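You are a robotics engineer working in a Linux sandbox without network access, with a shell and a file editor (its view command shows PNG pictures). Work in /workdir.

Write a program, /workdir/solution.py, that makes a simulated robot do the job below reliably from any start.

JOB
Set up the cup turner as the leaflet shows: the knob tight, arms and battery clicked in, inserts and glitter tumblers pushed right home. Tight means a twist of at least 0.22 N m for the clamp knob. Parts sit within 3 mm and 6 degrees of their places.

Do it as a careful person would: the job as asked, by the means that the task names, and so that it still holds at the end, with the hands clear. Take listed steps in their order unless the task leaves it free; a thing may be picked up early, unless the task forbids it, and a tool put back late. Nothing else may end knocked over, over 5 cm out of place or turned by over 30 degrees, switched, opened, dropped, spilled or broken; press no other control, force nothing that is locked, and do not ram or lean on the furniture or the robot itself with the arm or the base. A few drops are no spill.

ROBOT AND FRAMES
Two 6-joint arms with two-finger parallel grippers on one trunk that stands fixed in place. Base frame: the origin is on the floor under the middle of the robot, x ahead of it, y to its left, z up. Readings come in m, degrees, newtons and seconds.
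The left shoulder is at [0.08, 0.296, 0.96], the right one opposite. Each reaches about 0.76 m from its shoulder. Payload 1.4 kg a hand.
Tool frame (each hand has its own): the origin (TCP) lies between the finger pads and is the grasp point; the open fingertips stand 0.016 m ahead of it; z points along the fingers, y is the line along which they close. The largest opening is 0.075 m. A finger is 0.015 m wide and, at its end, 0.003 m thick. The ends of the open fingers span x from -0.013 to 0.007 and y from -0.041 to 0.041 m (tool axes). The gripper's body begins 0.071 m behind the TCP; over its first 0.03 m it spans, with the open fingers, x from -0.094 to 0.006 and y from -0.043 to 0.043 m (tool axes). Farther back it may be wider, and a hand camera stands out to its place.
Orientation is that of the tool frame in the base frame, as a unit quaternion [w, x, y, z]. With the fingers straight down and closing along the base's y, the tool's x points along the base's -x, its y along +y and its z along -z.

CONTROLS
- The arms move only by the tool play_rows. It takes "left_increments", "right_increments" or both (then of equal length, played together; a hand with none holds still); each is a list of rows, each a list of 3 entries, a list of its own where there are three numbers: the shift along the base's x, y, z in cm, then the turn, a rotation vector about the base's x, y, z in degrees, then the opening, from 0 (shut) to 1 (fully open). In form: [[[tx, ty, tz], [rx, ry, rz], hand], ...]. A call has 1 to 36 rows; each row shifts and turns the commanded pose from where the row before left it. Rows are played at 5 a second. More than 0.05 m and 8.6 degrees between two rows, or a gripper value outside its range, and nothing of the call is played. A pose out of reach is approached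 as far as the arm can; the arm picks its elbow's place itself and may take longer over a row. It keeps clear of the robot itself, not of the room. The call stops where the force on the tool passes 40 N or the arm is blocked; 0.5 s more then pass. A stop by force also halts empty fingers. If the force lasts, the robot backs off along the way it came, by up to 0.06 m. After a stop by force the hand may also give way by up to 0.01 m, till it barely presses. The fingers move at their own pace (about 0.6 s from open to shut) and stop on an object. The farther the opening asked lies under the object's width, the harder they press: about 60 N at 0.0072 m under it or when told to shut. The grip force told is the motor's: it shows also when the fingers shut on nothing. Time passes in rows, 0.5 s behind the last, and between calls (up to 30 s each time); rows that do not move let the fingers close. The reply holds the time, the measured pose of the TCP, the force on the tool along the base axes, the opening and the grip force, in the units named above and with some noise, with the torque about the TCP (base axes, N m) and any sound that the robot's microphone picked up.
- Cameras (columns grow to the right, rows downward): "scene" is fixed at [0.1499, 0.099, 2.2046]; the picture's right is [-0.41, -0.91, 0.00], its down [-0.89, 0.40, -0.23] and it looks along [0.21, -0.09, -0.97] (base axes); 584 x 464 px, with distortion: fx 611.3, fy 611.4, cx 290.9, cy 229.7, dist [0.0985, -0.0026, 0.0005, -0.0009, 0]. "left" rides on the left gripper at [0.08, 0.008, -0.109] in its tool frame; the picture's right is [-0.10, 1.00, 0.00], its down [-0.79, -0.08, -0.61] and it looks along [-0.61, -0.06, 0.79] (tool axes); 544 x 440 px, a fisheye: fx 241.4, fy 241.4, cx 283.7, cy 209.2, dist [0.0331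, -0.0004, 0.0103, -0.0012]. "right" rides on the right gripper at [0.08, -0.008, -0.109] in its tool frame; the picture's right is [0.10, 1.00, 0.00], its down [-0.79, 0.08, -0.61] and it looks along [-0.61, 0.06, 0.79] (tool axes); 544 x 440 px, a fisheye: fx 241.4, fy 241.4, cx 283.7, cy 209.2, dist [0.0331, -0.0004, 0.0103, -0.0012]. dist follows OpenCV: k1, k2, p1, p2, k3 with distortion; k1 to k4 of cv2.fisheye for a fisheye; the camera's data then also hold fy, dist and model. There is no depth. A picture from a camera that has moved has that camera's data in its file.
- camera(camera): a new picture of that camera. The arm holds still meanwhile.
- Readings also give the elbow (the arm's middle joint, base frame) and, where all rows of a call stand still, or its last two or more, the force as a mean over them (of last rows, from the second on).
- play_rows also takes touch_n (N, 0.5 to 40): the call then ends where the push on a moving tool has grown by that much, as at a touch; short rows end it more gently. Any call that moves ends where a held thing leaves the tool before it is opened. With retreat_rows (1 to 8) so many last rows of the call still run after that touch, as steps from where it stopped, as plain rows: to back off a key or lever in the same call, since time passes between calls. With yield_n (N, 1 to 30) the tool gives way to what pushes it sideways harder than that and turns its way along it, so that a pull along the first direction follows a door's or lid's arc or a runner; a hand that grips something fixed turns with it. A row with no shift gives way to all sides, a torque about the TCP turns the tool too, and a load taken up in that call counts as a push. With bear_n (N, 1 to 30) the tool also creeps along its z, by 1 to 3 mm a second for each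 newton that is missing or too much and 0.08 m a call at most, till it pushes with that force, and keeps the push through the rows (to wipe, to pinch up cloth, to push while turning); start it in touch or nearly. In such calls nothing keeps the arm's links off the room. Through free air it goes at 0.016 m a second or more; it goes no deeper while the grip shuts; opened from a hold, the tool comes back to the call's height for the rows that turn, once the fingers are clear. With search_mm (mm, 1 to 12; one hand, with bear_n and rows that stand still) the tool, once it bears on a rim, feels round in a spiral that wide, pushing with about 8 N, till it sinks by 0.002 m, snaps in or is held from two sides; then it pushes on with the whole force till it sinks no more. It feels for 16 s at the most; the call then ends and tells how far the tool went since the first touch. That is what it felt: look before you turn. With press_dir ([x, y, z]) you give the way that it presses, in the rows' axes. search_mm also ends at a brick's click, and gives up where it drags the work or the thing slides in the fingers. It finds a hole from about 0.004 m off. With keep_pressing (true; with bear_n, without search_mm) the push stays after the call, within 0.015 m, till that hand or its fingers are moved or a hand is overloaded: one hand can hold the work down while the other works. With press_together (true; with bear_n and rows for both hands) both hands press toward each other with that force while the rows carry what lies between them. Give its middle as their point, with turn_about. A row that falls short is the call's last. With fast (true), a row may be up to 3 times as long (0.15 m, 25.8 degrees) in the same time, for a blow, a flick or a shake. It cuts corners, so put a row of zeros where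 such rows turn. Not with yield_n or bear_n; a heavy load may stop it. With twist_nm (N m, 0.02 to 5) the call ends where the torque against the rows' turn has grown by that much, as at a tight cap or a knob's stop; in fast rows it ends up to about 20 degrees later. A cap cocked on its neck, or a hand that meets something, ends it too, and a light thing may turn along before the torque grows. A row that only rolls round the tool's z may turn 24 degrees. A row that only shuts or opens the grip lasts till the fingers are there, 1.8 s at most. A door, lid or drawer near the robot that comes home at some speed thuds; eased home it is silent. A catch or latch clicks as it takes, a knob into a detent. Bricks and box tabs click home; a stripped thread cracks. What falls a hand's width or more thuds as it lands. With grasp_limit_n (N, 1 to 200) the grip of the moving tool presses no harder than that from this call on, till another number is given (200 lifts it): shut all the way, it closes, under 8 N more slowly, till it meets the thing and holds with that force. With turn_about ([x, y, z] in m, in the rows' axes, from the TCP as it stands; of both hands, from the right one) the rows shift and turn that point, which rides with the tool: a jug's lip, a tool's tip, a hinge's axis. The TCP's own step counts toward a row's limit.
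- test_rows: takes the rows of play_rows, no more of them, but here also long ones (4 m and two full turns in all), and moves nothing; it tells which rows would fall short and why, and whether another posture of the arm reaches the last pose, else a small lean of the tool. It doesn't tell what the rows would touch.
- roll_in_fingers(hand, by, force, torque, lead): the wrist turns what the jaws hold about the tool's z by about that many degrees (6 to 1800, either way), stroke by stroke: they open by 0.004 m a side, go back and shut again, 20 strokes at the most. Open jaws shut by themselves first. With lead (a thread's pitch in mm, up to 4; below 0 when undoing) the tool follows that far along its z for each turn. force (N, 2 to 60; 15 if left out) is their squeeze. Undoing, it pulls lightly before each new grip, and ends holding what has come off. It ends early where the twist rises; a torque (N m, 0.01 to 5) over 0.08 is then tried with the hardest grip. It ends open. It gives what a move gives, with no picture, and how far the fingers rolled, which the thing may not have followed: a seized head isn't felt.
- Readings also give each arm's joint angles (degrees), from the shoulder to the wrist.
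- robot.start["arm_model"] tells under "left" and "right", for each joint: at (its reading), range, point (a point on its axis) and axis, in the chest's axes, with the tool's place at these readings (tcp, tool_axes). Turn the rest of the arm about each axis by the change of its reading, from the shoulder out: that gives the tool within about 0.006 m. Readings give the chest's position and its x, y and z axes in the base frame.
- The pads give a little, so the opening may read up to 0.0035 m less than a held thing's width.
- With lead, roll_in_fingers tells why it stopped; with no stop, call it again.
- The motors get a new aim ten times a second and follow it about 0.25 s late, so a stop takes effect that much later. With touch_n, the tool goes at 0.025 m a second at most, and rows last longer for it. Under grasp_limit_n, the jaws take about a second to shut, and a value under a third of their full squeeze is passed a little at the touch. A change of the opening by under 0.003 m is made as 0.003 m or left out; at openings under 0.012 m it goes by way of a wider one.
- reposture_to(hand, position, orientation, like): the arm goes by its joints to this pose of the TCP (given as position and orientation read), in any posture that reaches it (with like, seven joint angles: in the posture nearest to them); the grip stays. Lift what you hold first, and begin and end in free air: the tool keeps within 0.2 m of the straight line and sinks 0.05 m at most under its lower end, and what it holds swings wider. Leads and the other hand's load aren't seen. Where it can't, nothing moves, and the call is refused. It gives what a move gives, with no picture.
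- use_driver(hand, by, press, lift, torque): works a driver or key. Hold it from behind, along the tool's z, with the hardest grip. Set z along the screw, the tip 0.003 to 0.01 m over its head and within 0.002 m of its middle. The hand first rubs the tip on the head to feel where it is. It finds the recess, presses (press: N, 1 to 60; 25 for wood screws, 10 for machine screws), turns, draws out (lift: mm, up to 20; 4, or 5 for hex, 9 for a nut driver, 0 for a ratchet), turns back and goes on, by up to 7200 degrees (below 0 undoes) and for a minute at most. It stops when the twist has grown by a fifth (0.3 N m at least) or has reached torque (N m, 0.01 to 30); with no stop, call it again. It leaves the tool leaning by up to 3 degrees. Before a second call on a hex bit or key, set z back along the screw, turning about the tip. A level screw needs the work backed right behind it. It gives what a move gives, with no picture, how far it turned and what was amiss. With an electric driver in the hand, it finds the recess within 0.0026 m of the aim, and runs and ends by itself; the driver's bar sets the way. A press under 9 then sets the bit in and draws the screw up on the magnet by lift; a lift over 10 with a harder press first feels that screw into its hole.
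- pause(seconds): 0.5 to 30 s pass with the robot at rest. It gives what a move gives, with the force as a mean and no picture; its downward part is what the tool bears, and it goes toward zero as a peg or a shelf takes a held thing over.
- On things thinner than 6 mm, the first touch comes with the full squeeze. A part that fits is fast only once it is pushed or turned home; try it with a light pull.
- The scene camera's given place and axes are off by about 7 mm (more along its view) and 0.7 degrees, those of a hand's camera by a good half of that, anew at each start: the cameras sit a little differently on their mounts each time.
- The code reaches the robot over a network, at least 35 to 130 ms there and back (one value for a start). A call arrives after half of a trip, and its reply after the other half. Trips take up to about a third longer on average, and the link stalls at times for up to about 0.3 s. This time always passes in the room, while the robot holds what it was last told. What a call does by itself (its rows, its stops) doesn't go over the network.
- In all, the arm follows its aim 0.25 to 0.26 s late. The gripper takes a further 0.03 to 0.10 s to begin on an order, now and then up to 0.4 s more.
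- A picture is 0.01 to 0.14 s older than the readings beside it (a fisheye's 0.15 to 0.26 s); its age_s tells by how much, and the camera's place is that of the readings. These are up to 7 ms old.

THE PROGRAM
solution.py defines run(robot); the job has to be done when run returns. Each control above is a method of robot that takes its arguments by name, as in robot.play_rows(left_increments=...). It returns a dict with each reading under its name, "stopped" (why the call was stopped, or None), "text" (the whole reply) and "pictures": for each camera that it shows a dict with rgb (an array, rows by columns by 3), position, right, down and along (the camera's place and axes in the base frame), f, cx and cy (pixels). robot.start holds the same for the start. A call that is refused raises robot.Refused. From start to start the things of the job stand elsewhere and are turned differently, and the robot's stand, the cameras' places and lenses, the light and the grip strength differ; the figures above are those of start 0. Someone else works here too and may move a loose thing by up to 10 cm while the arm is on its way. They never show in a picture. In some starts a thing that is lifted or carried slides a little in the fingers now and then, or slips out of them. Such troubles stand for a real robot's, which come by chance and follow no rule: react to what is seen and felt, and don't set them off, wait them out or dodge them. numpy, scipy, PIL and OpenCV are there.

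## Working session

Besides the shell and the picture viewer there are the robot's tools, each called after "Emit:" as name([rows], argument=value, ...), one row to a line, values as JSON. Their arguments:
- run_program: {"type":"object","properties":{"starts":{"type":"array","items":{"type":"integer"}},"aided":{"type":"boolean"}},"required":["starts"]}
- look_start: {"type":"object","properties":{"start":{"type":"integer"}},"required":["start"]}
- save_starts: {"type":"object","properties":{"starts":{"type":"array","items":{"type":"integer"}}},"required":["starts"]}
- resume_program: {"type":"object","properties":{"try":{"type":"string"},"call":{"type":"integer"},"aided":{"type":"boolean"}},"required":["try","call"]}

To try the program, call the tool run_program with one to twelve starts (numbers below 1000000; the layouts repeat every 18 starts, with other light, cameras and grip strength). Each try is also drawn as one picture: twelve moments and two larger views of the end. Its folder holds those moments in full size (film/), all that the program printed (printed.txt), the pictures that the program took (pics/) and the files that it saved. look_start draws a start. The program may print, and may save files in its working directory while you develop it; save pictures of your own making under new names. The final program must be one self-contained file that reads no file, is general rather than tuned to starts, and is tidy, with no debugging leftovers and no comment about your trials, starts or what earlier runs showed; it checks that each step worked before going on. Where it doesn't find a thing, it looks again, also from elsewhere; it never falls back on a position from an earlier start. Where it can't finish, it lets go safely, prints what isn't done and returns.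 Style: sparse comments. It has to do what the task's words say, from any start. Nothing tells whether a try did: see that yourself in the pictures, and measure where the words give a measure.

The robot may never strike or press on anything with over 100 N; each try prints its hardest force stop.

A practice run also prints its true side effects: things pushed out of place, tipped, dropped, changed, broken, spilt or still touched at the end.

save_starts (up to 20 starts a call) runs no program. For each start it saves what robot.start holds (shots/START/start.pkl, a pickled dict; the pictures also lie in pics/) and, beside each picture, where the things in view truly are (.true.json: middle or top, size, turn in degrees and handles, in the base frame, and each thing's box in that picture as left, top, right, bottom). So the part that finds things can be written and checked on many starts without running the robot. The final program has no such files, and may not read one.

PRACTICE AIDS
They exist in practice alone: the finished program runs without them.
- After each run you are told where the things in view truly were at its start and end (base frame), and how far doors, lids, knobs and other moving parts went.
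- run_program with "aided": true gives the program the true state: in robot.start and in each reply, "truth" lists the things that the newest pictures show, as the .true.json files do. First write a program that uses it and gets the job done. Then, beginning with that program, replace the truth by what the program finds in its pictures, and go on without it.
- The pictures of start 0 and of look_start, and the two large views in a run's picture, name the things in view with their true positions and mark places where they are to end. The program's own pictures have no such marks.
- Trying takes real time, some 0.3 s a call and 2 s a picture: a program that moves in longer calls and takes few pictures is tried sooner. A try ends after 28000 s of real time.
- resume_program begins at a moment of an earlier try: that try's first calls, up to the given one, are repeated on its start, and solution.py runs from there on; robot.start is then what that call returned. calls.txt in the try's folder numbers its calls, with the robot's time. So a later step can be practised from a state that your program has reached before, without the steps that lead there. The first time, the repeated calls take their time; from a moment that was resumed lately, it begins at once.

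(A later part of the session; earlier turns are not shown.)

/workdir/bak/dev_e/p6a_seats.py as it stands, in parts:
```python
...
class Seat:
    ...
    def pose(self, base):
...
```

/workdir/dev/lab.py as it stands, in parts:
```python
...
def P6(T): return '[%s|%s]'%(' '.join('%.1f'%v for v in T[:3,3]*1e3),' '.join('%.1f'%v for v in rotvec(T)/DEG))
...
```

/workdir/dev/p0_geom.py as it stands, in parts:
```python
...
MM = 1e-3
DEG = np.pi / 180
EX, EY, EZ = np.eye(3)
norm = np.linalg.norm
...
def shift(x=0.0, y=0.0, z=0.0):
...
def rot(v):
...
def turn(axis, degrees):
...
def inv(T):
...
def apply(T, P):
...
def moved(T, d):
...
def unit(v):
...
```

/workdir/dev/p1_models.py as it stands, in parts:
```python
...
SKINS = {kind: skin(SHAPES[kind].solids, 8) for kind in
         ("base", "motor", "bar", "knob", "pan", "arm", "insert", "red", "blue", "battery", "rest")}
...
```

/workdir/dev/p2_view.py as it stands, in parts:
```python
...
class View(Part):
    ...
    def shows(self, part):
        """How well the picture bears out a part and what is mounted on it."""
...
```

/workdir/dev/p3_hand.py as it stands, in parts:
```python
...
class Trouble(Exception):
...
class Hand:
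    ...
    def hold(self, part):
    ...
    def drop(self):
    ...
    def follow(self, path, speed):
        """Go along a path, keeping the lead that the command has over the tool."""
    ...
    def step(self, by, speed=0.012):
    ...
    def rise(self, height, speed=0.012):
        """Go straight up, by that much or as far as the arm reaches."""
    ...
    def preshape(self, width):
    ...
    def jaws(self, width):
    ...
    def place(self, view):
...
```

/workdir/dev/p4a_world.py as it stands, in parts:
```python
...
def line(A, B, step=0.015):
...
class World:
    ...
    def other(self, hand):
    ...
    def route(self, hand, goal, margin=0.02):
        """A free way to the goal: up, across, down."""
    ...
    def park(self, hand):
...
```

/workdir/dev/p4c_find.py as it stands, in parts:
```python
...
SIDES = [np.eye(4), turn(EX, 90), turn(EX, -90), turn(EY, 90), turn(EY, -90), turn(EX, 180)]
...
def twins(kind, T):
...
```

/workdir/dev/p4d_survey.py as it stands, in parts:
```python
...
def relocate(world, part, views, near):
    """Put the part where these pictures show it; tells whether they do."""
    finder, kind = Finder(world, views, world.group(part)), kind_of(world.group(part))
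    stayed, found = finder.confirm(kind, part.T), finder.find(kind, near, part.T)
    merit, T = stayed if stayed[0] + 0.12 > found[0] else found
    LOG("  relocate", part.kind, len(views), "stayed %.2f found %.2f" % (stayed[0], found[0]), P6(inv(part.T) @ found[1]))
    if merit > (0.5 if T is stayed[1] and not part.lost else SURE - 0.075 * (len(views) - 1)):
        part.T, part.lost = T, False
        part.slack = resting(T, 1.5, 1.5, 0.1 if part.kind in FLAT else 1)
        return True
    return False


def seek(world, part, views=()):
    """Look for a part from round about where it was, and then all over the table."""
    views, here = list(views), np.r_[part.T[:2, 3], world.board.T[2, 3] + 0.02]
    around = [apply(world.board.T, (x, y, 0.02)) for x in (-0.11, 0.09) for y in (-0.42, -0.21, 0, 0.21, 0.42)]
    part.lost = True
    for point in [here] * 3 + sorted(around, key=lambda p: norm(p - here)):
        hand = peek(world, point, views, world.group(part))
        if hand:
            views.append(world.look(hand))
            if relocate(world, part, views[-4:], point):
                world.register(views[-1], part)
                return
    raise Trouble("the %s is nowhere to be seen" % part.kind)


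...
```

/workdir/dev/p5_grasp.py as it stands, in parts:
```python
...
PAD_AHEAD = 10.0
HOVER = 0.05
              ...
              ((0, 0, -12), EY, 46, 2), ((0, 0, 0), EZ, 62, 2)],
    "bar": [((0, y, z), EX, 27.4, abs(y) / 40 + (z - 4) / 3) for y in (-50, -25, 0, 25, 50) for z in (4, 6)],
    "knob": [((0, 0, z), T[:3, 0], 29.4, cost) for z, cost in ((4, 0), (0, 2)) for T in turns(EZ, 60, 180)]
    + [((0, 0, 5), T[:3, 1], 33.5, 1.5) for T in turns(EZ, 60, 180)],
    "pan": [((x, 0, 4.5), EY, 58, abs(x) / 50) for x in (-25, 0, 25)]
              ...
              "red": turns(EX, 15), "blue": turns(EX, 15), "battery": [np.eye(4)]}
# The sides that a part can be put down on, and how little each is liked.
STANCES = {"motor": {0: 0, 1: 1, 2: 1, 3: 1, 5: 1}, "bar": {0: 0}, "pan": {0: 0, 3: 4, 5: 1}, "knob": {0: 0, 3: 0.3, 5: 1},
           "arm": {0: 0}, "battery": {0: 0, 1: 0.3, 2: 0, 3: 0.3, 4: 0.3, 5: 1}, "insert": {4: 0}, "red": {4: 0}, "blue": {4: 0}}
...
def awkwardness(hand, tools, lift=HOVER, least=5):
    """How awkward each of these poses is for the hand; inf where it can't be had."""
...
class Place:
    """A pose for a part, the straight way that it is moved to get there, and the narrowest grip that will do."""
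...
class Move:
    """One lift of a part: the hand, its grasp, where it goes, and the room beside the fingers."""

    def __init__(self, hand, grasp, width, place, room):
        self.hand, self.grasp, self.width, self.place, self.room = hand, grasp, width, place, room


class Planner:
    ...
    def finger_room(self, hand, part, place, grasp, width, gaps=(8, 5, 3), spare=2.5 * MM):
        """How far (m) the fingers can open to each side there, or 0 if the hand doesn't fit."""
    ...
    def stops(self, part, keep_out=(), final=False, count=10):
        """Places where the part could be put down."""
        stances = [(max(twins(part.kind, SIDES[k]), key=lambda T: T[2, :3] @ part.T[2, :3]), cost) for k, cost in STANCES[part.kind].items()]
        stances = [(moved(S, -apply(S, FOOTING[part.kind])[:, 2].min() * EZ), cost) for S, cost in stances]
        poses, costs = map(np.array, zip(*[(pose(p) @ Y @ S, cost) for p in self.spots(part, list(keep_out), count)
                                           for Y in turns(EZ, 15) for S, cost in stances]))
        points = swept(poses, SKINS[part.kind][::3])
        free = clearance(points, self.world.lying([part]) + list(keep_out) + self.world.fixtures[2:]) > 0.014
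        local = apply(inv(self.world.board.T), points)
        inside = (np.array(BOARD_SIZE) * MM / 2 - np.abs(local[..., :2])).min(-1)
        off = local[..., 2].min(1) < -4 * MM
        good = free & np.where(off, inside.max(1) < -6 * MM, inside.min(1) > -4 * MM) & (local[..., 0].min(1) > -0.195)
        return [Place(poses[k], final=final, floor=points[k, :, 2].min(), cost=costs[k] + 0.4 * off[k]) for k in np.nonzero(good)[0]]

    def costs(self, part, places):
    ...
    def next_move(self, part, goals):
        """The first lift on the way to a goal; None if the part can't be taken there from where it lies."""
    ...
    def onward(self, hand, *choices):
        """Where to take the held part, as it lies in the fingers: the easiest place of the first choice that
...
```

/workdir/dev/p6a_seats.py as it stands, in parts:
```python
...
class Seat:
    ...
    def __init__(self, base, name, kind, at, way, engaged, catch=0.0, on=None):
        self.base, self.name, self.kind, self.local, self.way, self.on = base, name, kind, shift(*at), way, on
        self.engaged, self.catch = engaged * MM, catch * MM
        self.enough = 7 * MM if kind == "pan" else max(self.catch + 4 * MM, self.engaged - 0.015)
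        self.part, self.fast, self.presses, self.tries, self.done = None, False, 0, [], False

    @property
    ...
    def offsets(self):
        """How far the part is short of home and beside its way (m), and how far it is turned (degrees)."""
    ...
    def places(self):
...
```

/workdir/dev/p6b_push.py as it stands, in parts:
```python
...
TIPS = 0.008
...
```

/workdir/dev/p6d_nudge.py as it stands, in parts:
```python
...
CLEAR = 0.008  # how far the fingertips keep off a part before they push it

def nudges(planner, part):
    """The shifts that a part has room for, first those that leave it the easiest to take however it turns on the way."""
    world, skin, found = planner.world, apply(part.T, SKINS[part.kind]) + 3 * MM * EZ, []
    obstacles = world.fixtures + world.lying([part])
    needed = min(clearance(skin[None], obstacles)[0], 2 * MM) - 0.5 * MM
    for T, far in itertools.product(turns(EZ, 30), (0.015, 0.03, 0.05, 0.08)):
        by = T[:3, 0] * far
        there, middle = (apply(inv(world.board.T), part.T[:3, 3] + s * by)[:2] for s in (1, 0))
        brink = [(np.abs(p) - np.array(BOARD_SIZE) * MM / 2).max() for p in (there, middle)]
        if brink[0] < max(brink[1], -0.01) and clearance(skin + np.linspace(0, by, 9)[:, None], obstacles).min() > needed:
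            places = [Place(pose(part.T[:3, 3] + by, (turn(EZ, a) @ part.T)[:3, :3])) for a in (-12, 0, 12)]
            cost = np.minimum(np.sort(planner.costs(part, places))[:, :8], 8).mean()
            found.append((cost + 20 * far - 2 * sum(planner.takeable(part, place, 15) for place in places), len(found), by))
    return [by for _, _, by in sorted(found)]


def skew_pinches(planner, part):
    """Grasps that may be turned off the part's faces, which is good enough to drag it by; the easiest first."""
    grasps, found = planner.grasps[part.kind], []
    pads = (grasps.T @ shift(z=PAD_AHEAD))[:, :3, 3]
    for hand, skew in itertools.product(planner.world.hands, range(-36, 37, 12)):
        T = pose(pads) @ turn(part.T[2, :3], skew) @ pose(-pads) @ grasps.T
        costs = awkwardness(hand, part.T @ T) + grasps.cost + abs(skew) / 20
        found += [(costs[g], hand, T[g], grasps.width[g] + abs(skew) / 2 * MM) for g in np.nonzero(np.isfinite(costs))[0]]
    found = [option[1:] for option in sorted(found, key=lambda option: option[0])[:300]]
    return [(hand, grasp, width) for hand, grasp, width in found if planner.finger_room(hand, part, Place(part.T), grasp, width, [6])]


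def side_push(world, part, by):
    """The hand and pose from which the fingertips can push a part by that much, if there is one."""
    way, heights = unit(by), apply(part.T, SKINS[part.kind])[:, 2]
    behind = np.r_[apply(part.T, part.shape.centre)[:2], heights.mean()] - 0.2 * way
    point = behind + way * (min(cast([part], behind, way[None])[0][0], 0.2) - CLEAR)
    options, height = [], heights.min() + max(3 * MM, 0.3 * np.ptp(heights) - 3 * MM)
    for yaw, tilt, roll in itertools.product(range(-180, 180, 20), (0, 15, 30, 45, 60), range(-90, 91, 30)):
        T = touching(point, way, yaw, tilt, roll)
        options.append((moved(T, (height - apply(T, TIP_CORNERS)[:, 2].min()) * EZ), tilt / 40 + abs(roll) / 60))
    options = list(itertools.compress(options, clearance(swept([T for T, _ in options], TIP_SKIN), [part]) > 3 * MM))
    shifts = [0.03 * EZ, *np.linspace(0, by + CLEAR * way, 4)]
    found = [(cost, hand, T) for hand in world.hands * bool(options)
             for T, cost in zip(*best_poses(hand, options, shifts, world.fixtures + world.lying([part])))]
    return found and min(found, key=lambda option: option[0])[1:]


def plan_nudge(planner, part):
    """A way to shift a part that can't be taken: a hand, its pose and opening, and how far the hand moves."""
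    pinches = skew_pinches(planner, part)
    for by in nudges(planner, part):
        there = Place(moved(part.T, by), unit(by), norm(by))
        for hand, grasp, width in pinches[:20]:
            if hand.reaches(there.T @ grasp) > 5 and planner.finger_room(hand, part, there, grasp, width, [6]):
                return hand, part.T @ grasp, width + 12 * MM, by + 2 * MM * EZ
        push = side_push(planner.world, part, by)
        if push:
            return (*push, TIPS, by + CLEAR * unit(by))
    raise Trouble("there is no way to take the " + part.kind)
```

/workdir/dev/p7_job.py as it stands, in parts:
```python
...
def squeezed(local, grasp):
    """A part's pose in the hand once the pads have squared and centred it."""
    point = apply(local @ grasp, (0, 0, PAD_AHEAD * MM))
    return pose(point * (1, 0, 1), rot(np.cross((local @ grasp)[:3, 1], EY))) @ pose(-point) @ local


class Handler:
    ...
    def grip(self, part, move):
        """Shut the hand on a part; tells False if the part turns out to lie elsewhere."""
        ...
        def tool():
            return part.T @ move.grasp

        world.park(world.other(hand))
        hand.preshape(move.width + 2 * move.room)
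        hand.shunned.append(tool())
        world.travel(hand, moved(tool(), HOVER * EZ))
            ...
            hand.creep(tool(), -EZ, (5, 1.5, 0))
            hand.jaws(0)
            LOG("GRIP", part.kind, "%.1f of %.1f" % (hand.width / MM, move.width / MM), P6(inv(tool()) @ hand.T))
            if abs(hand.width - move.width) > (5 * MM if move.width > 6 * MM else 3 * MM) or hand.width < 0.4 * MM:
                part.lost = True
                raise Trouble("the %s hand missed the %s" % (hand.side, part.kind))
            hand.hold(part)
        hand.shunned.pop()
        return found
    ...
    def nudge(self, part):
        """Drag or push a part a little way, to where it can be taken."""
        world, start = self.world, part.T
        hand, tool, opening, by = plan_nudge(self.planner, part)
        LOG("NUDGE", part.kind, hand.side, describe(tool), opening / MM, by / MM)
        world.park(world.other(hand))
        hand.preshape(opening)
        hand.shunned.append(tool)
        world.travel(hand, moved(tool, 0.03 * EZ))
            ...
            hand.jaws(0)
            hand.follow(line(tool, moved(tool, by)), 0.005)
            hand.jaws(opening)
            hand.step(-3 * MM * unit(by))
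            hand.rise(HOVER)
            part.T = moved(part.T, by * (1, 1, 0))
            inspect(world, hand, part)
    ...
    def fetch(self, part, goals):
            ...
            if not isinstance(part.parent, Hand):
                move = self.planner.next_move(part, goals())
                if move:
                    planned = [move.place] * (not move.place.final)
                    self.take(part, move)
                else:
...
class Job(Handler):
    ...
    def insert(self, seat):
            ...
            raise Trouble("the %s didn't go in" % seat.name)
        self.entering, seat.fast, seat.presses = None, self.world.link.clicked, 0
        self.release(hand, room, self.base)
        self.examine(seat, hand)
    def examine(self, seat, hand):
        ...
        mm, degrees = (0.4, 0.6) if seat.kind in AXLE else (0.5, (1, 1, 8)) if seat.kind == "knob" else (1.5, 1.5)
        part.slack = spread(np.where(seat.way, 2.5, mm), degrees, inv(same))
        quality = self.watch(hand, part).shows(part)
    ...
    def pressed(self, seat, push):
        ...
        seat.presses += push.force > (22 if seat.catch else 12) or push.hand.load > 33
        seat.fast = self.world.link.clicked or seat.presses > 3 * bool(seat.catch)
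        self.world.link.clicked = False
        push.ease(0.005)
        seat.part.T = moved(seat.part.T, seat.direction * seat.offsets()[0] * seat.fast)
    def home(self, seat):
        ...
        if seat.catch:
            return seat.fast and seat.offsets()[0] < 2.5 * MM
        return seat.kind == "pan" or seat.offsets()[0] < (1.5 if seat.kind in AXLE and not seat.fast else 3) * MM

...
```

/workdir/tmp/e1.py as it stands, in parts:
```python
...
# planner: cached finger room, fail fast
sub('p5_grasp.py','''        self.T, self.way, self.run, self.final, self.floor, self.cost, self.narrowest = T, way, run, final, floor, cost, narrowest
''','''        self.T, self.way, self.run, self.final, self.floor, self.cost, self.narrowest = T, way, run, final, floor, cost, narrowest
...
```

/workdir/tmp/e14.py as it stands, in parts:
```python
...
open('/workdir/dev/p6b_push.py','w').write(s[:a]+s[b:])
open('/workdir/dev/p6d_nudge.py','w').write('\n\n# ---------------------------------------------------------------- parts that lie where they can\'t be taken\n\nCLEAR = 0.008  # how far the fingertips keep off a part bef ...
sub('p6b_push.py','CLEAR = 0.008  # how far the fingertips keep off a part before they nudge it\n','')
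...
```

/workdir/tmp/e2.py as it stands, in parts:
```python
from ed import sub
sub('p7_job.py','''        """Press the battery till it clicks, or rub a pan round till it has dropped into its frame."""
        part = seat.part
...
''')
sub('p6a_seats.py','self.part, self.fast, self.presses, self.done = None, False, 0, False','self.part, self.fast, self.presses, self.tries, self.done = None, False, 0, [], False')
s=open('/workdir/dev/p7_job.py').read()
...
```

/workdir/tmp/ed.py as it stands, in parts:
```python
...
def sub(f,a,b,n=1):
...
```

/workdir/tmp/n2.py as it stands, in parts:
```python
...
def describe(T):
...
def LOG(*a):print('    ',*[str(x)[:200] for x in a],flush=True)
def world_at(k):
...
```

```bash
cd /workdir; cat dev/p0_geom.py dev/p2_view.py
```

```text
import copy
import itertools
import re
import time

import cv2
import numpy as np
from scipy.linalg import block_diag
from scipy.ndimage import gaussian_filter1d, maximum_filter1d
from scipy.spatial import ConvexHull, cKDTree
from scipy.spatial.transform import Rotation

MM = 1e-3
DEG = np.pi / 180
EX, EY, EZ = np.eye(3)
norm = np.linalg.norm


# ---------------------------------------------------------------- poses (4 x 4)

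def pose(p=(0, 0, 0), R=np.eye(3)):
    T = np.zeros(np.broadcast_shapes(np.shape(p)[:-1], np.shape(R)[:-2]) + (4, 4))
    T[..., :3, :3], T[..., :3, 3], T[..., 3, 3] = R, p, 1
    return T


def shift(x=0.0, y=0.0, z=0.0):
    return pose((x * MM, y * MM, z * MM))


def rot(v):
    return cv2.Rodrigues(np.asarray(v, float).reshape(3, 1))[0]


def turn(axis, degrees):
    return pose(R=rot(np.asarray(axis, float) * degrees * DEG))


def turns(axis, step, span=360):
    return [turn(axis, a) for a in range(0, span, step)]


def rotvec(R):
    return Rotation.from_matrix(R[:3, :3]).as_rotvec()


def inv(T):
    return pose(-T[:3, :3].T @ T[:3, 3], T[:3, :3].T)


def apply(T, P):
    return np.asarray(P) @ T[:3, :3].T + T[:3, 3]


def exp6(d):
    return pose(d[:3], rot(d[3:]))


def log6(T):
    return np.r_[T[:3, 3], rotvec(T)]


def moved(T, d):
    return pose(T[:3, 3] + d, T[:3, :3])


def blend(A, B, s):
    return pose(A[:3, 3] + s * (B[:3, 3] - A[:3, 3]), rot(s * rotvec(B @ inv(A))) @ A[:3, :3])


def gap(A, B):
    """Distance (m) and angle (degrees) between two poses."""
    return norm(A[:3, 3] - B[:3, 3]), norm(rotvec(inv(A) @ B)) / DEG


def heading(v):
    return np.arctan2(v[1], v[0]) / DEG


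def wrap(a, period=360.0):
    return (a + period / 2) % period - period / 2


def unit(v):
    return v / np.maximum(norm(v, axis=-1, keepdims=True), 1e-12)


def adjoint(T):
    R, p = T[:3, :3], T[:3, 3]
    return np.block([[R, np.cross(p, R.T).T], [np.zeros((3, 3)), R]])


def spread(mm, degrees, within=np.eye(4)):
    """How far a pose may be off, as a matrix; the amounts are given along the axes of the frame within."""
    return adjoint(within) * np.r_[np.broadcast_to(mm, 3) * MM, np.broadcast_to(degrees, 3) * DEG]


def level(T):
    """The room's axes, seen from the pose T."""
    return pose(R=T[:3, :3].T)


# ---------------------------------------------------------------- shapes (given in mm)

# Brightness, redness and blueness of a top face (logarithms, against the board's colour), and how much they vary.
MATERIALS = {
    "none": ((0.0, 0.1, -0.1), (9, 9, 9)),
    "wood": ((-0.05, 0.23, -0.28), (0.15, 0.04, 0.05)),
    "plate": ((0.02, 0.22, -0.26), (0.15, 0.035, 0.05)),
    "board": ((0.0, 0.0, 0.0), (0.16, 0.025, 0.03)),
    "rest": ((-0.55, 0.25, -0.3), (0.3, 0.04, 0.06)),
    "black": ((-1.1, 0.14, -0.08), (0.25, 0.04, 0.05)),
    "label": ((-0.7, 0.25, -0.22), (0.4, 0.12, 0.15)),
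    "grey": ((0.02, 0.12, -0.075), (0.13, 0.03, 0.03)),
    "white": ((0.22, 0.145, -0.125), (0.14, 0.03, 0.035)),
    "metal": ((0.15, 0.18, -0.2), (0.25, 0.07, 0.11)),
    "alu": ((0.2, 0.145, -0.11), (0.17, 0.03, 0.035)),
    "pink": ((0.02, 0.43, 0.01), (0.17, 0.08, 0.035)),
    "green": ((-0.35, -0.54, -0.55), (0.16, 0.06, 0.06)),
    "bore": ((-1.1, -0.25, -0.42), (0.25, 0.25, 0.15)),
    "red": ((-1.2, 1.5, -0.04), (0.3, 0.3, 0.06)),
    "blue": ((-0.68, -0.32, 0.66), (0.25, 0.08, 0.13)),
    "orange": ((-0.35, 0.66, -0.68), (0.2, 0.15, 0.18)),
    "hand": ((-0.9, 0.14, -0.1), (0.4, 0.05, 0.05)),
}
MATERIAL = {name: i for i, name in enumerate(MATERIALS)}
TINT, TINT_SPREAD = np.array(list(MATERIALS.values()), np.float32).transpose(1, 0, 2)
TO_TINT = np.array([(1 / 3, 1, 0), (1 / 3, -1, -1), (1 / 3, 0, 1)], np.float32)
BOARD_COLOUR, FLARE = np.array((0.58, 0.69, 0.79), np.float32), 0.08


def tint_of(material, up):
    """The tint of a face whose normal points that much upwards, and its spread."""
    dim = (1 - np.clip(up, -0.2, 1))[..., None].astype(np.float32)
    return (TINT[material] - np.minimum(dim, 1) ** 2 * np.float32((0.9, 0.03, -0.03)),
            TINT_SPREAD[material] + dim * np.float32((0.17, 0.025, 0.025)))


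class Solid:
    """A convex piece: its planes, points along its edges, and its axis if it is round."""

    def __init__(self, corners, material, edges=(), axis=None, step=3.0):
        self.corners = np.asarray(corners, float) * MM
        self.material = MATERIAL[material]
        planes = ConvexHull(self.corners).equations
        self.planes = planes[np.unique(planes.round(6), axis=0, return_index=True)[1]]
        self.axis = axis
        points, tangents = [np.zeros((0, 3))], [np.zeros((0, 3))]
        for a, b in edges:
            n = int(norm(b - a) / step + 0.537)
            if n:
                points.append((a + np.outer((np.arange(n) + 0.5) / n, b - a)) * MM)
                tangents.append(np.tile(unit(b - a), (n, 1)))
        self.points, self.tangents = np.vstack(points), np.vstack(tangents)

    def placed(self, T):
        solid = copy.copy(self)
        solid.corners, solid.points, solid.tangents = apply(T, self.corners), apply(T, self.points), self.tangents @ T[:3, :3].T
        solid.planes, solid.axis = self.planes @ inv(T), self.axis and (*apply(T, self.axis[:2]), self.axis[2])
        return solid


def box(x, y, z, material, step=3.0):
    c = np.array(list(itertools.product(x, y, z)), float)
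    edges = [(c[i], c[i | k]) for i in range(8) for k in (1, 2, 4) if not i & k]
    return Solid(c, material, edges, step=step)


def cylinder(axis, span, radii, material, centre=(0, 0, 0), rims=(0, 1)):
    radii = np.broadcast_to(radii, 2)
    u = np.roll(axis, 1)
    v = np.cross(axis, u)
    ends = [np.asarray(centre, float) + axis * s for s in span]

    def circle(n):
        a = (np.arange(n) + 0.5) * 2 * np.pi / n
        return np.outer(np.cos(a), u) + np.outer(np.sin(a), v)

    solid = Solid(np.vstack([e + r * circle(20) for e, r in zip(ends, radii)]), material,
                  axis=(ends[0] * MM, ends[1] * MM, radii * MM))
    for k in rims:
        ring = circle(int(max(14, radii[k] * 2 + 0.37)))
        solid.points = np.vstack([solid.points, (ends[k] + radii[k] * ring) * MM])
        solid.tangents = np.vstack([solid.tangents, np.cross(axis, ring)])
    return solid


def frame(x, y, z, wall, material):
    """Four walls round the opening x by y."""
    wx, wy = np.broadcast_to(wall, 2)
    long = (x[0] - wx, x[1] + wx)
    return [box(long, (y[0] - wy, y[0]), z, material), box(long, (y[1], y[1] + wy), z, material),
            box((x[0] - wx, x[0]), y, z, material), box((x[1], x[1] + wx), y, z, material)]


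def about(centre, size):
    return centre - size / 2, centre + size / 2


class Shape:
    def __init__(self, solids):
        self.solids = solids
        self.planes = np.vstack([s.planes for s in solids])
        self.starts = np.cumsum([0] + [len(s.planes) for s in solids[:-1]])
        self.owner = np.concatenate([[k] * len(s.planes) for k, s in enumerate(solids)])
        self.materials = np.array([s.material for s in solids])
        self.points = np.vstack([s.points for s in solids])
        self.tangents = np.vstack([s.tangents for s in solids])
        self.corners = np.vstack([s.corners for s in solids])
        self.centre = (self.corners.min(0) + self.corners.max(0)) / 2
        self.radius = norm(self.corners - self.centre, axis=1).max()

    def edges(self, eye):
        """Edge points and tangents, with the outlines of round pieces as seen from eye."""
        points, tangents = [self.points], [self.tangents]
        for a, b, radii in (s.axis for s in self.solids if s.axis):
            along = unit(b - a)
            out = eye - a - along * ((eye - a) @ along)
            c = radii.mean() / max(norm(out), 1e-6)
            n = int(norm(b - a) / (3 * MM) + 0.537)
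            if c < 0.95 and n:
                s = ((np.arange(n) + 0.5) / n)[:, None]
                for sign in (1, -1):
                    side = c * unit(out) + sign * np.sqrt(1 - c * c) * np.cross(along, unit(out))
                    p, q = a + radii[0] * side, b + radii[1] * side
                    points.append(p + s * (q - p))
                    tangents.append(np.tile(unit(q - p), (n, 1)))
        return np.vstack(points), np.vstack(tangents)

    def cast(self, eye, rays):
        """Distance, plane index of the first hit of each ray (inf where it misses)."""
        slope = rays @ self.planes[:, :3].T
        slope[np.abs(slope) < 1e-9] = 1e-9
        t = -(self.planes[:, :3] @ eye + self.planes[:, 3]) / slope
        entry = np.where(slope < 0, t, -np.inf)
        near = np.maximum.reduceat(entry, self.starts, axis=1)
        far = np.minimum.reduceat(np.where(slope > 0, t, np.inf), self.starts, axis=1)
        near[(near > far) | (near <= 0)] = np.inf
        first = near.argmin(1)
        plane = np.where(self.owner == first[:, None], entry, -np.inf).argmax(1)
        return near.min(1), plane

    def distance(self, points):
        """A lower bound of the distance of each point from the shape; below 0 inside."""
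        d = points @ self.planes[:, :3].T + self.planes[:, 3]
        return np.maximum.reduceat(d, self.starts, axis=1).min(1)


class Part:
    """A shape with a pose, which may ride on a parent: the base, a hand or a camera."""

    def __init__(self, kind, shape, local, parent=None):
        self.kind, self.shape, self.local, self.parent = kind, shape, local, parent
        self.slack, self.lost = spread(0.01, 0.01), False

    @property
    def T(self):
        return self.local if self.parent is None else self.parent.T @ self.local

    @T.setter
    def T(self, T):
        self.local = T if self.parent is None else inv(self.parent.T) @ T

    def attach(self, parent):
        T, self.parent = self.T, parent
        self.T = T


def cast(parts, eye, rays):
    """Distance, part index, material and surface normal that each ray meets first."""
    n = len(rays)
    depth, who, material, normal = np.full(n, np.inf), np.full(n, -1), np.zeros(n, int), np.zeros((n, 3))
    for k, part in enumerate(parts):
        shape, T = part.shape, part.T
        R, to = T[:3, :3], apply(T, shape.centre) - eye
        along = rays @ to
        close = np.nonzero((to @ to - along ** 2 < shape.radius ** 2) & (along > -shape.radius))[0]
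        for near in (close[i:i + 4000] for i in range(0, len(close), 4000)):
            t, plane = shape.cast(apply(inv(T), eye), rays[near] @ R)
            hit = t < depth[near]
            i, plane = near[hit], plane[hit]
            depth[i], who[i] = t[hit], k
            material[i], normal[i] = shape.materials[shape.owner[plane]], shape.planes[plane, :3] @ R.T
    return depth, who, material, normal


# ---------------------------------------------------------------- pictures

def camera_pose(picture):
    axes = np.array([picture["right"], picture["down"], picture["along"]], float).T
    return pose(picture["position"], Rotation.from_matrix(axes).as_matrix())


class View(Part):
    """A picture of a hand's fisheye camera; T is the camera's pose in the room."""

    def __init__(self, picture, T):
        super().__init__("view", None, T)
        self.smooth = cv2.GaussianBlur(np.asarray(picture["rgb"], np.float32) / 255, (0, 0), 0.7)
        self.focal = np.array([picture["f"], picture.get("fy", picture["f"])], float)
        self.middle = np.array([picture["cx"], picture["cy"]], float)
        self.dist = np.asarray(picture["dist"], float)[:4]
        self.own, self.seen = [], {}

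    def bend(self, angle):
        return angle * (1 + angle ** 2 * np.polyval(self.dist[::-1], angle ** 2))

    def pixels(self, local):
        r = np.maximum(np.hypot(local[..., 0], local[..., 1]), 1e-9)
        return local[..., :2] * (self.bend(np.arctan2(r, local[..., 2])) / r)[..., None] * self.focal + self.middle

    def project(self, points):
        return self.pixels(apply(inv(self.T), points))

    def rays(self, uv):
        xy = (uv - self.middle) / self.focal
        angles = np.linspace(0, 1.6, 400)
        angle = np.interp(norm(xy, axis=-1), self.bend(angles), angles)[..., None]
        return np.concatenate([unit(xy) * np.sin(angle), np.cos(angle)], -1) @ self.T[:3, :3].T

    def inside(self, uv, margin=3):
        h, w = self.smooth.shape[:2]
        return ((uv[..., 0] > margin) & (uv[..., 0] < w - 1 - margin) & (uv[..., 1] > margin)
                & (uv[..., 1] < h - 1 - margin) & (norm((uv - self.middle) / self.focal, axis=-1) < 1.14))

    def shows(self, part):
        """How well the picture bears out a part and what is mounted on it."""
        return self.seen.get(part, (0, 0.0))[1]

    def sample(self, uv):
        uv = uv.astype(np.float32)
        return cv2.remap(self.smooth, uv[..., 0], uv[..., 1], cv2.INTER_LINEAR, borderMode=cv2.BORDER_REPLICATE)


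def shade(material, normal):
    return (BOARD_COLOUR + FLARE) * np.exp(tint_of(material, normal[:, 2])[0] @ np.linalg.inv(TO_TINT))


class Edges:
    """The visible edge points of some parts in a view, with how well the picture fits across each."""

    def __init__(self, view, parts, scene, reach, spacing=2.5):
        self.view, self.parts, self.reach = view, parts, reach
        eye = view.T[:3, 3]
        found = [part.shape.edges(apply(inv(part.T), eye)) for part in parts]
        who = np.concatenate([np.full(len(p), k) for k, (p, _) in enumerate(found)])
        index = np.concatenate([np.arange(len(p)) for p, _ in found])
        local = np.vstack([p for p, _ in found])
        points = np.vstack([apply(part.T, p) for part, (p, _) in zip(parts, found)])
        tangents = np.vstack([t @ part.T[:3, :3].T for part, (_, t) in zip(parts, found)])
        uv = view.project(points)
        along = view.project(points + tangents * MM) - uv
        distance = norm(points - eye, axis=1)
        keep = np.nonzero(view.inside(uv) & (norm(along, axis=1) * distance > 0.25 * MM * view.focal[0]))[0]
        scene = list(scene) + view.own
        depth = cast(scene, eye, unit(points[keep] - eye))[0]
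        keep = keep[depth > distance[keep] - 0.8 * MM]
        cell = np.c_[np.floor(uv[keep] / spacing), np.round(heading(along[keep].T) / 45) % 4]
        keep = keep[np.unique(cell, axis=0, return_index=True)[1]]
        normal = unit(along[keep])[:, ::-1] * (1, -1)
        sides = [cast(scene, eye, view.rays(uv[keep] + s * 1.3 * normal)) for s in (-1, 1)]
        (d0, w0, m0, n0), (d1, w1, m1, n1) = sides
        with np.errstate(invalid="ignore"):
            jump = np.abs(d0 - d1) > 8 * MM
        crease = (m0 == m1) & (((n0 * n1).sum(1) < 0.7) | jump)
        ours = np.array([any(p is q for q in parts) for p in scene] + [False])
        hidden = ((d0 < distance[keep] - 4 * MM) & ~ours[w0]) | ((d1 < distance[keep] - 4 * MM) & ~ours[w1])
        good = ((m0 != m1) | crease) & ~hidden
        keep = keep[good]
        self.who, self.index, self.local = who[keep], index[keep], local[keep]
        self.uv, self.normal = uv[keep], normal[good]
        self.sides = np.c_[m0, m1][good]
        self.expected = (shade(m1, n1) - shade(m0, n0))[good]
        self.count = len(keep)
        if self.count:
            self.score()

    def score(self):
        steps = np.arange(-self.reach - 1, self.reach + 1.01, 0.5)
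        uv = self.uv[:, None] + steps[:, None] * self.normal[:, None]
        along = 1.0 * self.normal[:, None, ::-1] * (1, -1)
        colour = (self.view.sample(uv) + self.view.sample(uv + along) + self.view.sample(uv - along)) / 3
        change = colour[:, 4:] - colour[:, :-4]
        same = self.sides[:, 0] == self.sides[:, 1]
        vague = same | np.isin(self.sides, [MATERIAL["none"], MATERIAL["metal"]]).any(1)
        size = norm(self.expected, axis=1)
        matched = (change * unit(self.expected)[:, None]).sum(2)
        strength = norm(change, axis=2)
        signed = np.maximum(matched, 0) ** 2 / (strength + 1e-6)
        self.response = np.where((vague | (size < 0.12))[:, None], strength, signed)
        self.response *= self.view.inside(uv[:, 2:-2], 1)
        needed = np.clip(0.22 * size, 0.04, 0.2)[:, None]
        self.weight = np.where(same, 0.35, np.where(vague, 0.5, 1.0))
        self.fit = self.response ** 2 / (self.response ** 2 + needed ** 2)
        self.steps = steps[2:-2]
        r = self.response
        self.peak = np.zeros_like(r, bool)
        self.peak[:, 1:-1] = (r[:, 1:-1] >= r[:, :-2]) & (r[:, 1:-1] > r[:, 2:]) & (self.fit[:, 1:-1] > 0.12)
        self.peak &= r > 0.5 * maximum_filter1d(r, 9, axis=1)
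        self.place = np.tile(self.steps, (self.count, 1))
        bend = np.minimum(r[:, :-2] - 2 * r[:, 1:-1] + r[:, 2:], -1e-9)
        self.place[:, 1:-1] += np.clip(0.25 * (r[:, :-2] - r[:, 2:]) / bend, -0.25, 0.25)

    def slopes(self, things=()):
        """Where the points now lie across their edges, and how that changes with the poses of these things."""
        back = inv(self.view.T)
        T = np.array([back @ part.T for part in self.parts])[self.who]
        local = np.einsum("nij,nj->ni", T[:, :3, :3], self.local) + T[:, :3, 3]
        uv = self.view.pixels(local)
        slope = np.stack([((self.view.pixels(local + 1e-5 * e) - uv) * self.normal).sum(1) for e in np.eye(3)], 1) / 1e-5
        in_part = np.einsum("nji,nj->ni", T[:, :3, :3], slope)
        by_part = np.c_[in_part, np.cross(self.local, in_part)]
        J = np.zeros((self.count, len(things), 6))
        for column, thing in enumerate(things):
            if thing is self.view:
                J[:, column] = -np.c_[slope, np.cross(local, slope)]
            for k, part in enumerate(self.parts):
                if thing is part or thing is part.parent:
                    carry = np.eye(6) if thing is part else adjoint(inv(part.local))
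                    J[self.who == k, column] += by_part[self.who == k] @ carry
        return ((uv - self.uv) * self.normal).sum(1), J.reshape(self.count, 6 * len(things))

    def match(self, at, width):
        """Offset to the likeliest picture edge, and its weight."""
        off = self.place - at[:, None]
        likely = np.where(self.peak, self.fit * np.exp(-0.5 * (off / width) ** 2), 0)
        best = likely.argmax(1)[:, None]
        return np.take_along_axis(off, best, 1)[:, 0], np.take_along_axis(likely, best, 1)[:, 0] * self.weight

    def quality(self, which=slice(None)):
        """The share of the edge points that the picture bears out."""
        if not self.count:
            return 0.0
        weight = self.match(self.slopes()[0], 1.0)[1]
        return weight[which].sum() / max(self.weight[which].sum(), 1e-9)

    def search(self, at, slope, sigma, seed=0):
        """The step within about the spread sigma that lays most edge points on picture edges."""
        rng = np.random.default_rng(seed)
        pick = rng.permutation(self.count)[:450]
        slope, at = slope[pick] @ sigma, at[pick]
        ridge = (self.fit * self.peak * self.weight[:, None])[pick]
        rows = np.arange(len(pick))[:, None]
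        gain = np.linalg.svd(slope / np.sqrt(len(pick)), full_matrices=False)
        axes, pixels = gain[2], gain[1]
        tries = rng.normal(size=(1500, 6)) * 1.2
        tries[0] = 0
        width = max(0.22 * pixels[0], 1.0)
        for _ in range(6):
            table = maximum_filter1d(ridge, 2 * int(width) + 1, axis=1)
            table = gaussian_filter1d(table, width, axis=1, mode="constant")
            table[:, [0, -1]] = 0
            cell = np.clip(np.rint((at[:, None] + slope @ tries.T + self.reach) * 2), 0, table.shape[1] - 1)
            value = table[rows, cell.astype(int)].sum(0) / self.weight[pick].sum() - 0.004 * (tries ** 2).sum(1)
            best = tries[np.argsort(-value)[:25]]
            noise = rng.normal(size=(500, 6)) * np.minimum(width / np.maximum(pixels, 1e-6), 0.6) @ axes
            tries = np.vstack([best, best[rng.integers(0, 25, 500) * rng.integers(0, 2, 500)] + noise])
            width = max(width * 0.65, 1.0)
        return sigma @ best[0]


PIXEL_NOISE = 1.2


def adjust(edge_sets, free, widths=(2.5, 1.8, 1.3, 1.0, 1.0)):
    """Fit views and parts to the edges. free: {view or part: (prior local pose, spread in its own axes)}."""
    things = list(free)
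    column = {thing: slice(6 * k, 6 * k + 6) for k, thing in enumerate(things)}
    prior = block_diag(*(np.linalg.inv(free[t][1] @ free[t][1].T + 1e-12 * np.eye(6)) for t in things))
    for width in widths:
        H = prior.copy()
        g = -prior @ np.concatenate([log6(inv(free[t][0]) @ t.local) for t in things])
        for edges in (e for e in edge_sets if e.count):
            at, J = edges.slopes(things)
            off, weight = edges.match(at, width)
            weight = weight / PIXEL_NOISE ** 2
            H += J.T @ (J * weight[:, None])
            g += J.T @ (weight * off)
        step = np.linalg.solve(H, g)
        for thing in things:
            thing.local = thing.local @ exp6(step[column[thing]])
    cover = np.linalg.inv(H)
    return {thing: cover[column[thing], column[thing]] for thing in things}


def locate(view, thing, parts, scene, sigma, tries=2, give=1.0):
    """Search for the pose of the view, or of the thing that these parts make up; gives the quality of the fit.
    With a give under 1, the pose is held the closer to where it was in what the picture shows only weakly."""
    free = {thing: (thing.local, sigma * give)}
    for k in range(tries):
        edges = Edges(view, parts, scene, 4)
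        if edges.count < 8:
            return 0.0
        slope = edges.slopes([thing])[1]
        scale = sigma * (1.0 if k == 0 else 0.3)
        edges.reach = int(np.clip(2.5 * np.percentile(norm(slope @ scale, axis=1), 80), 4, 45))
        edges.score()
        thing.local = thing.local @ exp6(edges.search(np.zeros(edges.count), slope, scale))
        adjust([edges], free, (2.0, 1.5))
    edges = Edges(view, parts, scene, 4)
    adjust([edges], free, (1.5, 1.2, 1.0))
    return edges.quality()
```

```bash
cd /workdir; for f in runs/041_start*/log.txt; do echo "== $f $(grep '^END' $f)"; grep -E "^TROUBLE|^STRAYED|^SITS.* False (True|False)$" $f | grep -v "no way to take" | cut -c1-110; awk '/^SITS/{c[$2" "$3]++} /^PUT/{p[$2]++} /^DRAG /{d++} END{for(k in c) if(c[k]>2) printf "sits %s x%d; ",k,c[k]; for(k in p) printf "put %s x%d; ",k,p[k]; print "drags",d+0}' $f; done
```

```text
== runs/041_start270/log.txt END cpu 505 calls 1340
sits right tumbler x3; sits left tumbler x3; sits right arm x9; put battery x3; put motor x1; put knob x1; put bar x1; drags 1
== runs/041_start273/log.txt END cpu 352 calls 930
sits right tumbler x3; sits left tumbler x3; put knob x1; put bar x1; drags 1
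== runs/041_start275/log.txt END cpu 356 calls 985
sits left tumbler x3; put battery x1; put knob x1; drags 0
== runs/041_start276/log.txt END cpu 367 calls 271
put pan x1; put motor x1; put arm x2; drags 1
== runs/041_start278/log.txt END cpu 358 calls 997
sits right tumbler x3; put battery x1; put knob x1; drags 0
== runs/041_start279/log.txt END cpu 594 calls 1052
sits right tumbler x3; sits left tumbler x3; put battery x3; put motor x1; drags 2
== runs/041_start280/log.txt END cpu 446 calls 987
sits right tumbler x3; sits left tumbler x3; put pan x1; put knob x1; put bar x1; drags 1
== runs/041_start281/log.txt END cpu 535 calls 1065
sits left tumbler x3; put battery x1; put pan x1; put motor x2; put arm x1; drags 2
== runs/041_start282/log.txt END cpu 357 calls 901
sits right tumbler x4; put battery x1; drags 1
== runs/041_start283/log.txt END cpu 382 calls 233
put motor x2; drags 1
== runs/041_start284/log.txt END cpu 410 calls 982
SITS right drip pan 0.43 offsets 1.1 2.1 0.6 False False
put battery x1; put arm x1; put bar x1; drags 2
== runs/041_start286/log.txt END cpu 389 calls 953
TROUBLE left motor the motor fell from the left hand
sits right tumbler x3; sits left tumbler x3; put battery x1; put bar x1; drags 1
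```

```bash
cd /workdir/tmp; cat > e42.py <<'E'
from ed import sub
# grasps
sub('p5_grasp.py','''for y in (-50, -25, 0, 25, 50) for z in (4, 6)],
''','''for y in (-50, -25, 0, 25, 50) for z in (4, 6)]
    + [((x, y, 0), EZ, 10, abs(y) / 40) for x in (-8, 8) for y in (-55, -20, 20, 55)],
''')
sub('p5_grasp.py','''# The sides that a part can be put down on, and how little each is liked.
STANCES = {"motor": {0: 0, 1: 1, 2: 1, 3: 1, 5: 1}, "bar": {0: 0},''','''# The ways that a part can be put down, and how little each is liked. A bar that is let go leaning falls flat.
POSTURES = SIDES + [turn(EY, 45)]
STANCES = {"motor": {0: 0, 1: 1, 2: 1, 3: 1, 5: 1}, "bar": {0: 0, 6: 6},''')
sub('p5_grasp.py','''    """One lift of a part: the hand, its grasp, where it goes, and the room beside the fingers."""

    def __init__(self, hand, grasp, width, place, room):
        self.hand, self.grasp, self.width, self.place, self.room = hand, grasp, width, place, room
''','''    """One lift of a part: the hand, its grasp, where it goes, and the room beside the fingers. The hand may
    approach at a skew to its grasp; the pads then square the part."""

    def __init__(self, hand, grasp, width, place, room, approach=None):
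        self.hand, self.grasp, self.width, self.place, self.room = hand, grasp, width, place, room
        self.approach = grasp if approach is None else approach
''')
sub('p5_grasp.py','''        stances = [(max(twins(part.kind, SIDES[k]), key=lambda T: T[2, :3] @ part.T[2, :3]), cost) for k, cost in STANCES[part.kind].items()]
''','''        stances = [(max(twins(part.kind, POSTURES[k]), key=lambda T: T[2, :3] @ part.T[2, :3]), cost)
                   for k, cost in STANCES[part.kind].items()]
''')
sub('p5_grasp.py','''& (local[..., 0].min(1) > -0.195)
''','''& (local[..., 0].min(1) > -0.195)
        good &= norm(points - apply(part.T, SKINS[part.kind][::3]), axis=-1).max(1) > 5 * MM
''')
# nudges
s=open('/workdir/dev/p6d_nudge.py').read()
a=s.index('def skew_pinches');b=s.index('def side_push');c=s.index('def plan_nudge')
n=s.index('def nudges')
skew='''def skew_move(planner, part):
    """The easiest lift for which the hand is turned off the part's faces, if there is one."""
    grasps, found = planner.grasps[part.kind], []
    pads = (grasps.T @ shift(z=PAD_AHEAD))[:, :3, 3]
    for hand, skew in itertools.product(planner.world.hands, range(-48, 49, 6)):
        T = pose(pads) @ turn(part.T[2, :3], skew) @ pose(-pads) @ grasps.T
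        costs = awkwardness(hand, part.T @ T, least=2) + grasps.cost + (skew / 25) ** 2
        found += [(costs[g], hand, g, T[g], abs(skew) / 4 * MM) for g in np.nonzero(np.isfinite(costs))[0]]
    for _, hand, g, approach, wider in sorted(found, key=lambda option: option[0])[:600]:
        if planner.finger_room(hand, part, Place(part.T), approach, grasps.width[g] + 2 * wider, [6]):
            LOG("SKEW", part.kind, hand.side, describe(part.T @ approach), P6(grasps.T[g]), wider * 4000)
            return Move(hand, grasps.T[g], grasps.width[g], None, 6 * MM + wider, approach)
    return None


'''
plan='''def plan_nudge(planner, part):
    """A hand, its pose and the move with which it pushes a part towards where it can be taken, if there are such."""
    for by in nudges(planner, part):
        push = side_push(planner.world, part, by)
        if push:
            return (*push, by + CLEAR * unit(by))
    return None
'''
open('/workdir/dev/p6d_nudge.py','w').write(s[:n]+skew+s[n:a]+s[b:c]+plan)
# handler
sub('p7_job.py','''    point = apply(local @ grasp, (0, 0, PAD_AHEAD * MM))
    return pose(point * (1, 0, 1), rot(np.cross((local @ grasp)[:3, 1], EY))) @ pose(-point) @ local
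''','''    point, axis = apply(local @ grasp, (0, 0, PAD_AHEAD * MM)), np.cross((local @ grasp)[:3, 1], EY)
    return pose(point * (1, 0, 1), rot(unit(axis) * np.arcsin(min(norm(axis), 1)))) @ pose(-point) @ local


def shut(move):
    """Shut the hand and tell whether it has met the part; from a skew it goes by steps, lest the part roll over."""
    hand = move.hand
    if move.approach is not move.grasp and move.width > 0.02:
        for width in np.arange(move.width - 4 * MM, hand.width - 3 * MM, 5 * MM)[::-1]:
            hand.jaws(width)
        if hand.width < move.width - 2.5 * MM:
            return False
    hand.jaws(0)
    return abs(hand.width - move.width) < (5 * MM if move.width > 6 * MM else 3 * MM) and hand.width > 0.4 * MM
''')
sub('p7_job.py','''            return part.T @ move.grasp

        world.park(world.other(hand))
        hand.preshape(move.width + 2 * move.room)
''','''            return part.T @ move.approach

        world.park(world.other(hand))
        hand.preshape(move.width + 2 * move.room)
''')
sub('p7_job.py','''            hand.jaws(0)
            LOG("GRIP", part.kind, "%.1f of %.1f" % (hand.width / MM, move.width / MM), P6(inv(tool()) @ hand.T))
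            if abs(hand.width - move.width) > (5 * MM if move.width > 6 * MM else 3 * MM) or hand.width < 0.4 * MM:
                part.lost = True
                raise Trouble("the %s hand missed the %s" % (hand.side, part.kind))
''','''            if not shut(move):
                hand.jaws(move.width + 2 * move.room)
                part.lost = True
                raise Trouble("the %s hand missed the %s" % (hand.side, part.kind))
            LOG("GRIP", part.kind, "%.1f of %.1f" % (hand.width / MM, move.width / MM), P6(inv(tool()) @ hand.T))
''')
sub('p7_job.py','''        """Drag or push a part a little way, to where it can be taken."""
        world, start = self.world, part.T
        hand, tool, opening, by = plan_nudge(self.planner, part)
        LOG("NUDGE", part.kind, hand.side, describe(tool), opening / MM, by / MM)
        world.park(world.other(hand))
        hand.preshape(opening)
''','''        """Push a part a little way, to where it can be taken."""
        world, start, plan = self.world, part.T, plan_nudge(self.planner, part)
        if not plan:
            part.lost = True
            raise Trouble("there is no way to take the " + part.kind)
        hand, tool, by = plan
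        LOG("NUDGE", part.kind, hand.side, describe(tool), by / MM)
        world.park(world.other(hand))
        hand.preshape(TIPS)
''')
sub('p7_job.py','''            hand.jaws(0)
            hand.follow(line(tool, moved(tool, by)), 0.005)
            hand.jaws(opening)
            hand.step(-3 * MM * unit(by))
            hand.rise(HOVER)
            part.T = moved(part.T, by * (1, 1, 0))
''','''            hand.follow(line(tool, moved(tool, by)), 0.005)
            hand.step(-3 * MM * unit(by))
            hand.rise(HOVER)
            part.T = moved(part.T, by - CLEAR * unit(by))
''')
sub('p7_job.py','''                move = self.planner.next_move(part, goals())
                if move:
                    planned = [move.place] * (not move.place.final)
''','''                move = self.planner.next_move(part, goals()) or skew_move(self.planner, part)
                if move:
                    planned = [move.place] if move.place and not move.place.final else []
''')
# trust a good fit; two views for a search
sub('p4d_survey.py','''    merit, T = stayed if stayed[0] + 0.12 > found[0] else found
''','''    trust = 0.35 if views[-1].shows(part) > 0.55 else 0.12
    merit, T = stayed if stayed[0] + trust > found[0] else found
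''')
sub('p4d_survey.py','''            if relocate(world, part, views[-4:], point):''','''            if len(views) > 1 and relocate(world, part, views[-4:], point):''')
# heard clicks
sub('p6a_seats.py','''        self.part, self.fast, self.presses, self.tries, self.done = None, False, 0, [], False
''','''        self.part, self.presses, self.tries = None, 0, []
        self.heard = self.fast = self.done = False
''')
sub('p7_job.py','''        self.entering, seat.fast, seat.presses = None, self.world.link.clicked, 0
''','''        self.entering, seat.presses = None, 0
        seat.fast = seat.heard = self.world.link.clicked
''')
sub('p7_job.py','''        seat.fast = self.world.link.clicked or seat.presses > 3 * bool(seat.catch)
        self.world.link.clicked = False
''','''        seat.heard, self.world.link.clicked = self.world.link.clicked, False
        seat.fast = seat.heard or seat.presses > 3 * bool(seat.catch)
''')
sub('p7_job.py','''            return seat.fast and seat.offsets()[0] < 2.5 * MM
''','''            return seat.fast and seat.offsets()[0] < (5.5 if seat.heard else 2.5) * MM
''')
sub('p7_job.py','''np.where(seat.way, 2.5, mm)''','''np.where(seat.way, 1.2 if seat.heard else 2.5, mm)''')
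E
python3 e42.py && cd .. && ./dev/build.sh && cd tmp && cat > n4.py <<'E'
exec(open("n2.py").read().rsplit("if __name__",1)[0])
k=int(sys.argv[1]);o,w,pl,p=world_at(k);T0=p.T
def flow(tag):
    t0=time.time();m=pl.next_move(p,o.S[2].places()) or skew_move(pl,p)
    if not m:
        n=plan_nudge(pl,p);print(tag,'nudge',n and (n[0].side,describe(n[1]),n[2]*1e3),'%.0fs'%(time.time()-t0));return
    h=m.hand;keep=h.T;h.T=p.T@m.approach;h.width=m.width;h.hold(p);p.local=squeezed(p.local,m.grasp);h.hold(p)
    print(tag,'squared err',P6(inv(m.grasp)@inv(p.local)),'part',P6(p.T));h.T=moved(h.T,0.05*EZ)
    planned=[m.place] if m.place and not m.place.final else []
    try:
        pc,room=pl.onward(h,lambda:planned,o.S[2].places);print('   ->',pc.final,P6(inv(w.board.T)@pc.T),describe(pc.T@inv(p.local)),room,'route',bool(w.route(h,moved(pc.T@inv(p.local),0.03*EZ))) if 0 else '','%.0fs'%(time.time()-t0))
    except Trouble as e:print('   ',e)
    h.drop();h.T=keep
if k==283:
    flow('as found')
    p.T=moved(T0,(-0.004,0,0));flow('4 mm nearer')
    p.T=moved(T0,(-0.008,0,0));flow('8 mm nearer')
    p.T=pose((0.179,0.107,0.759))@turn(EZ,-45)@turn(EX,3)@turn(EY,96);flow('on edge as in the run')
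    p.T=pose((0.3,0.3,0.7617))@turn(EZ,-45)@turn(EY,90)
    for q in w.parts:
        if q is not p and q.parent is None and norm(q.T[:2,3]-p.T[:2,3])<0.14 and q.kind!='base':q.T=moved(q.T,(0,1,0))
    flow('on edge in the open')
else:
    flow('as found')
    p.T=T0@pose(np.array([0,-1.1,4.6])*MM,rot(np.array([1.9,-35.5,-0.6])*DEG));flow('misjudged')
    p.T=T0@turn(EY,-12);flow('33 deg')
E
(python3 n4.py 276 > o276.txt 2>&1 &); python3 n4.py 283 2>&1 | cut -c1-250; cut -c1-250 o276.txt
```

```text
     SKEW bar left t20/y44 [0.0 28.4 13.4|116.4 -116.4 20.5] 36.00000000000001
as found squared err [-0.5 -0.0 0.0|0.0 2.8 0.0] part [186.8 122.4 751.5|1.2 -5.2 -44.0]
   -> True [113.2 19.5 99.2|0.0 -0.1 0.6] t22/y89 0.008 route  1s
     SKEW bar left t20/y38 [0.0 28.4 15.4|116.4 -116.4 20.5] 42.0
4 mm nearer squared err [-0.6 -0.0 0.0|-0.0 3.2 0.0] part [181.1 124.3 751.2|1.4 -5.5 -49.9]
   -> True [113.2 19.5 99.2|0.0 -0.1 0.6] t23/y89 0.008 route  1s
     SKEW bar left t20/y32 [0.0 28.4 15.4|116.4 -116.4 20.5] 48.0
8 mm nearer squared err [-0.7 -0.0 0.0|-0.0 3.8 0.0] part [175.6 126.4 751.0|1.6 -5.8 -55.9]
   -> True [113.2 19.5 99.2|0.0 -0.1 0.6] t23/y89 0.008 route  1s
     PLAN bar inf []
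     SKEW bar left t27/y48 [-16.7 60.0 0.0|-52.4 90.7 -90.7] 0.0
on edge as in the run squared err [-0.0 -0.0 0.0|-0.0 0.0 0.0] part [179.0 107.0 759.0|39.5 89.3 -31.3]
    there is nowhere to put the bar
     PLAN bar inf []
     SKEW bar left t19/y45 [-17.4 -16.6 0.0|-58.6 83.7 -83.7] 0.0
on edge in the open squared err [0.0 -0.0 0.0|-0.0 0.0 0.0] part [300.0 300.0 761.7|35.2 84.9 -35.2]
   -> False [95.0 300.0 13.2|5.5 44.8 -13.3] t48/y60 0.008 route  75s
     PLAN bar 6.8 [('left', 't10/y87', '[0.0 -1.7 13.8|-122.0 -122.0 -10.7]', 0.003)]
as found squared err [0.0 -0.0 0.0|-0.0 -0.0 -0.0] part [283.8 247.6 750.5|-1.0 -21.6 5.4]
   -> True [36.0 -61.5 98.2|0.3 0.0 178.7] t10/y87 0.008 route  0s
     PLAN bar inf []
     SKEW bar left t33/y-84 [18.0 20.0 0.0|-69.3 -69.3 69.3] 0.0
misjudged squared err [0.0 0.0 -0.0|-0.0 0.0 0.0] part [282.2 246.5 754.9|2.7 -56.9 5.4]
   -> False [35.0 120.0 13.2|53.0 -21.1 127.9] t45/y45 0.008 route  40s
     PLAN bar 9.0 [('left', 't10/y87', '[0.0 -51.7 15.8|-122.0 -122.0 -10.7]', 0.003)]
33 deg squared err [-0.0 -0.0 0.0|0.0 0.0 0.0] part [283.8 247.6 750.5|-0.4 -33.5 5.5]
   -> True [36.0 -61.5 98.2|0.3 0.0 178.7] t10/y87 0.008 route  0s
```

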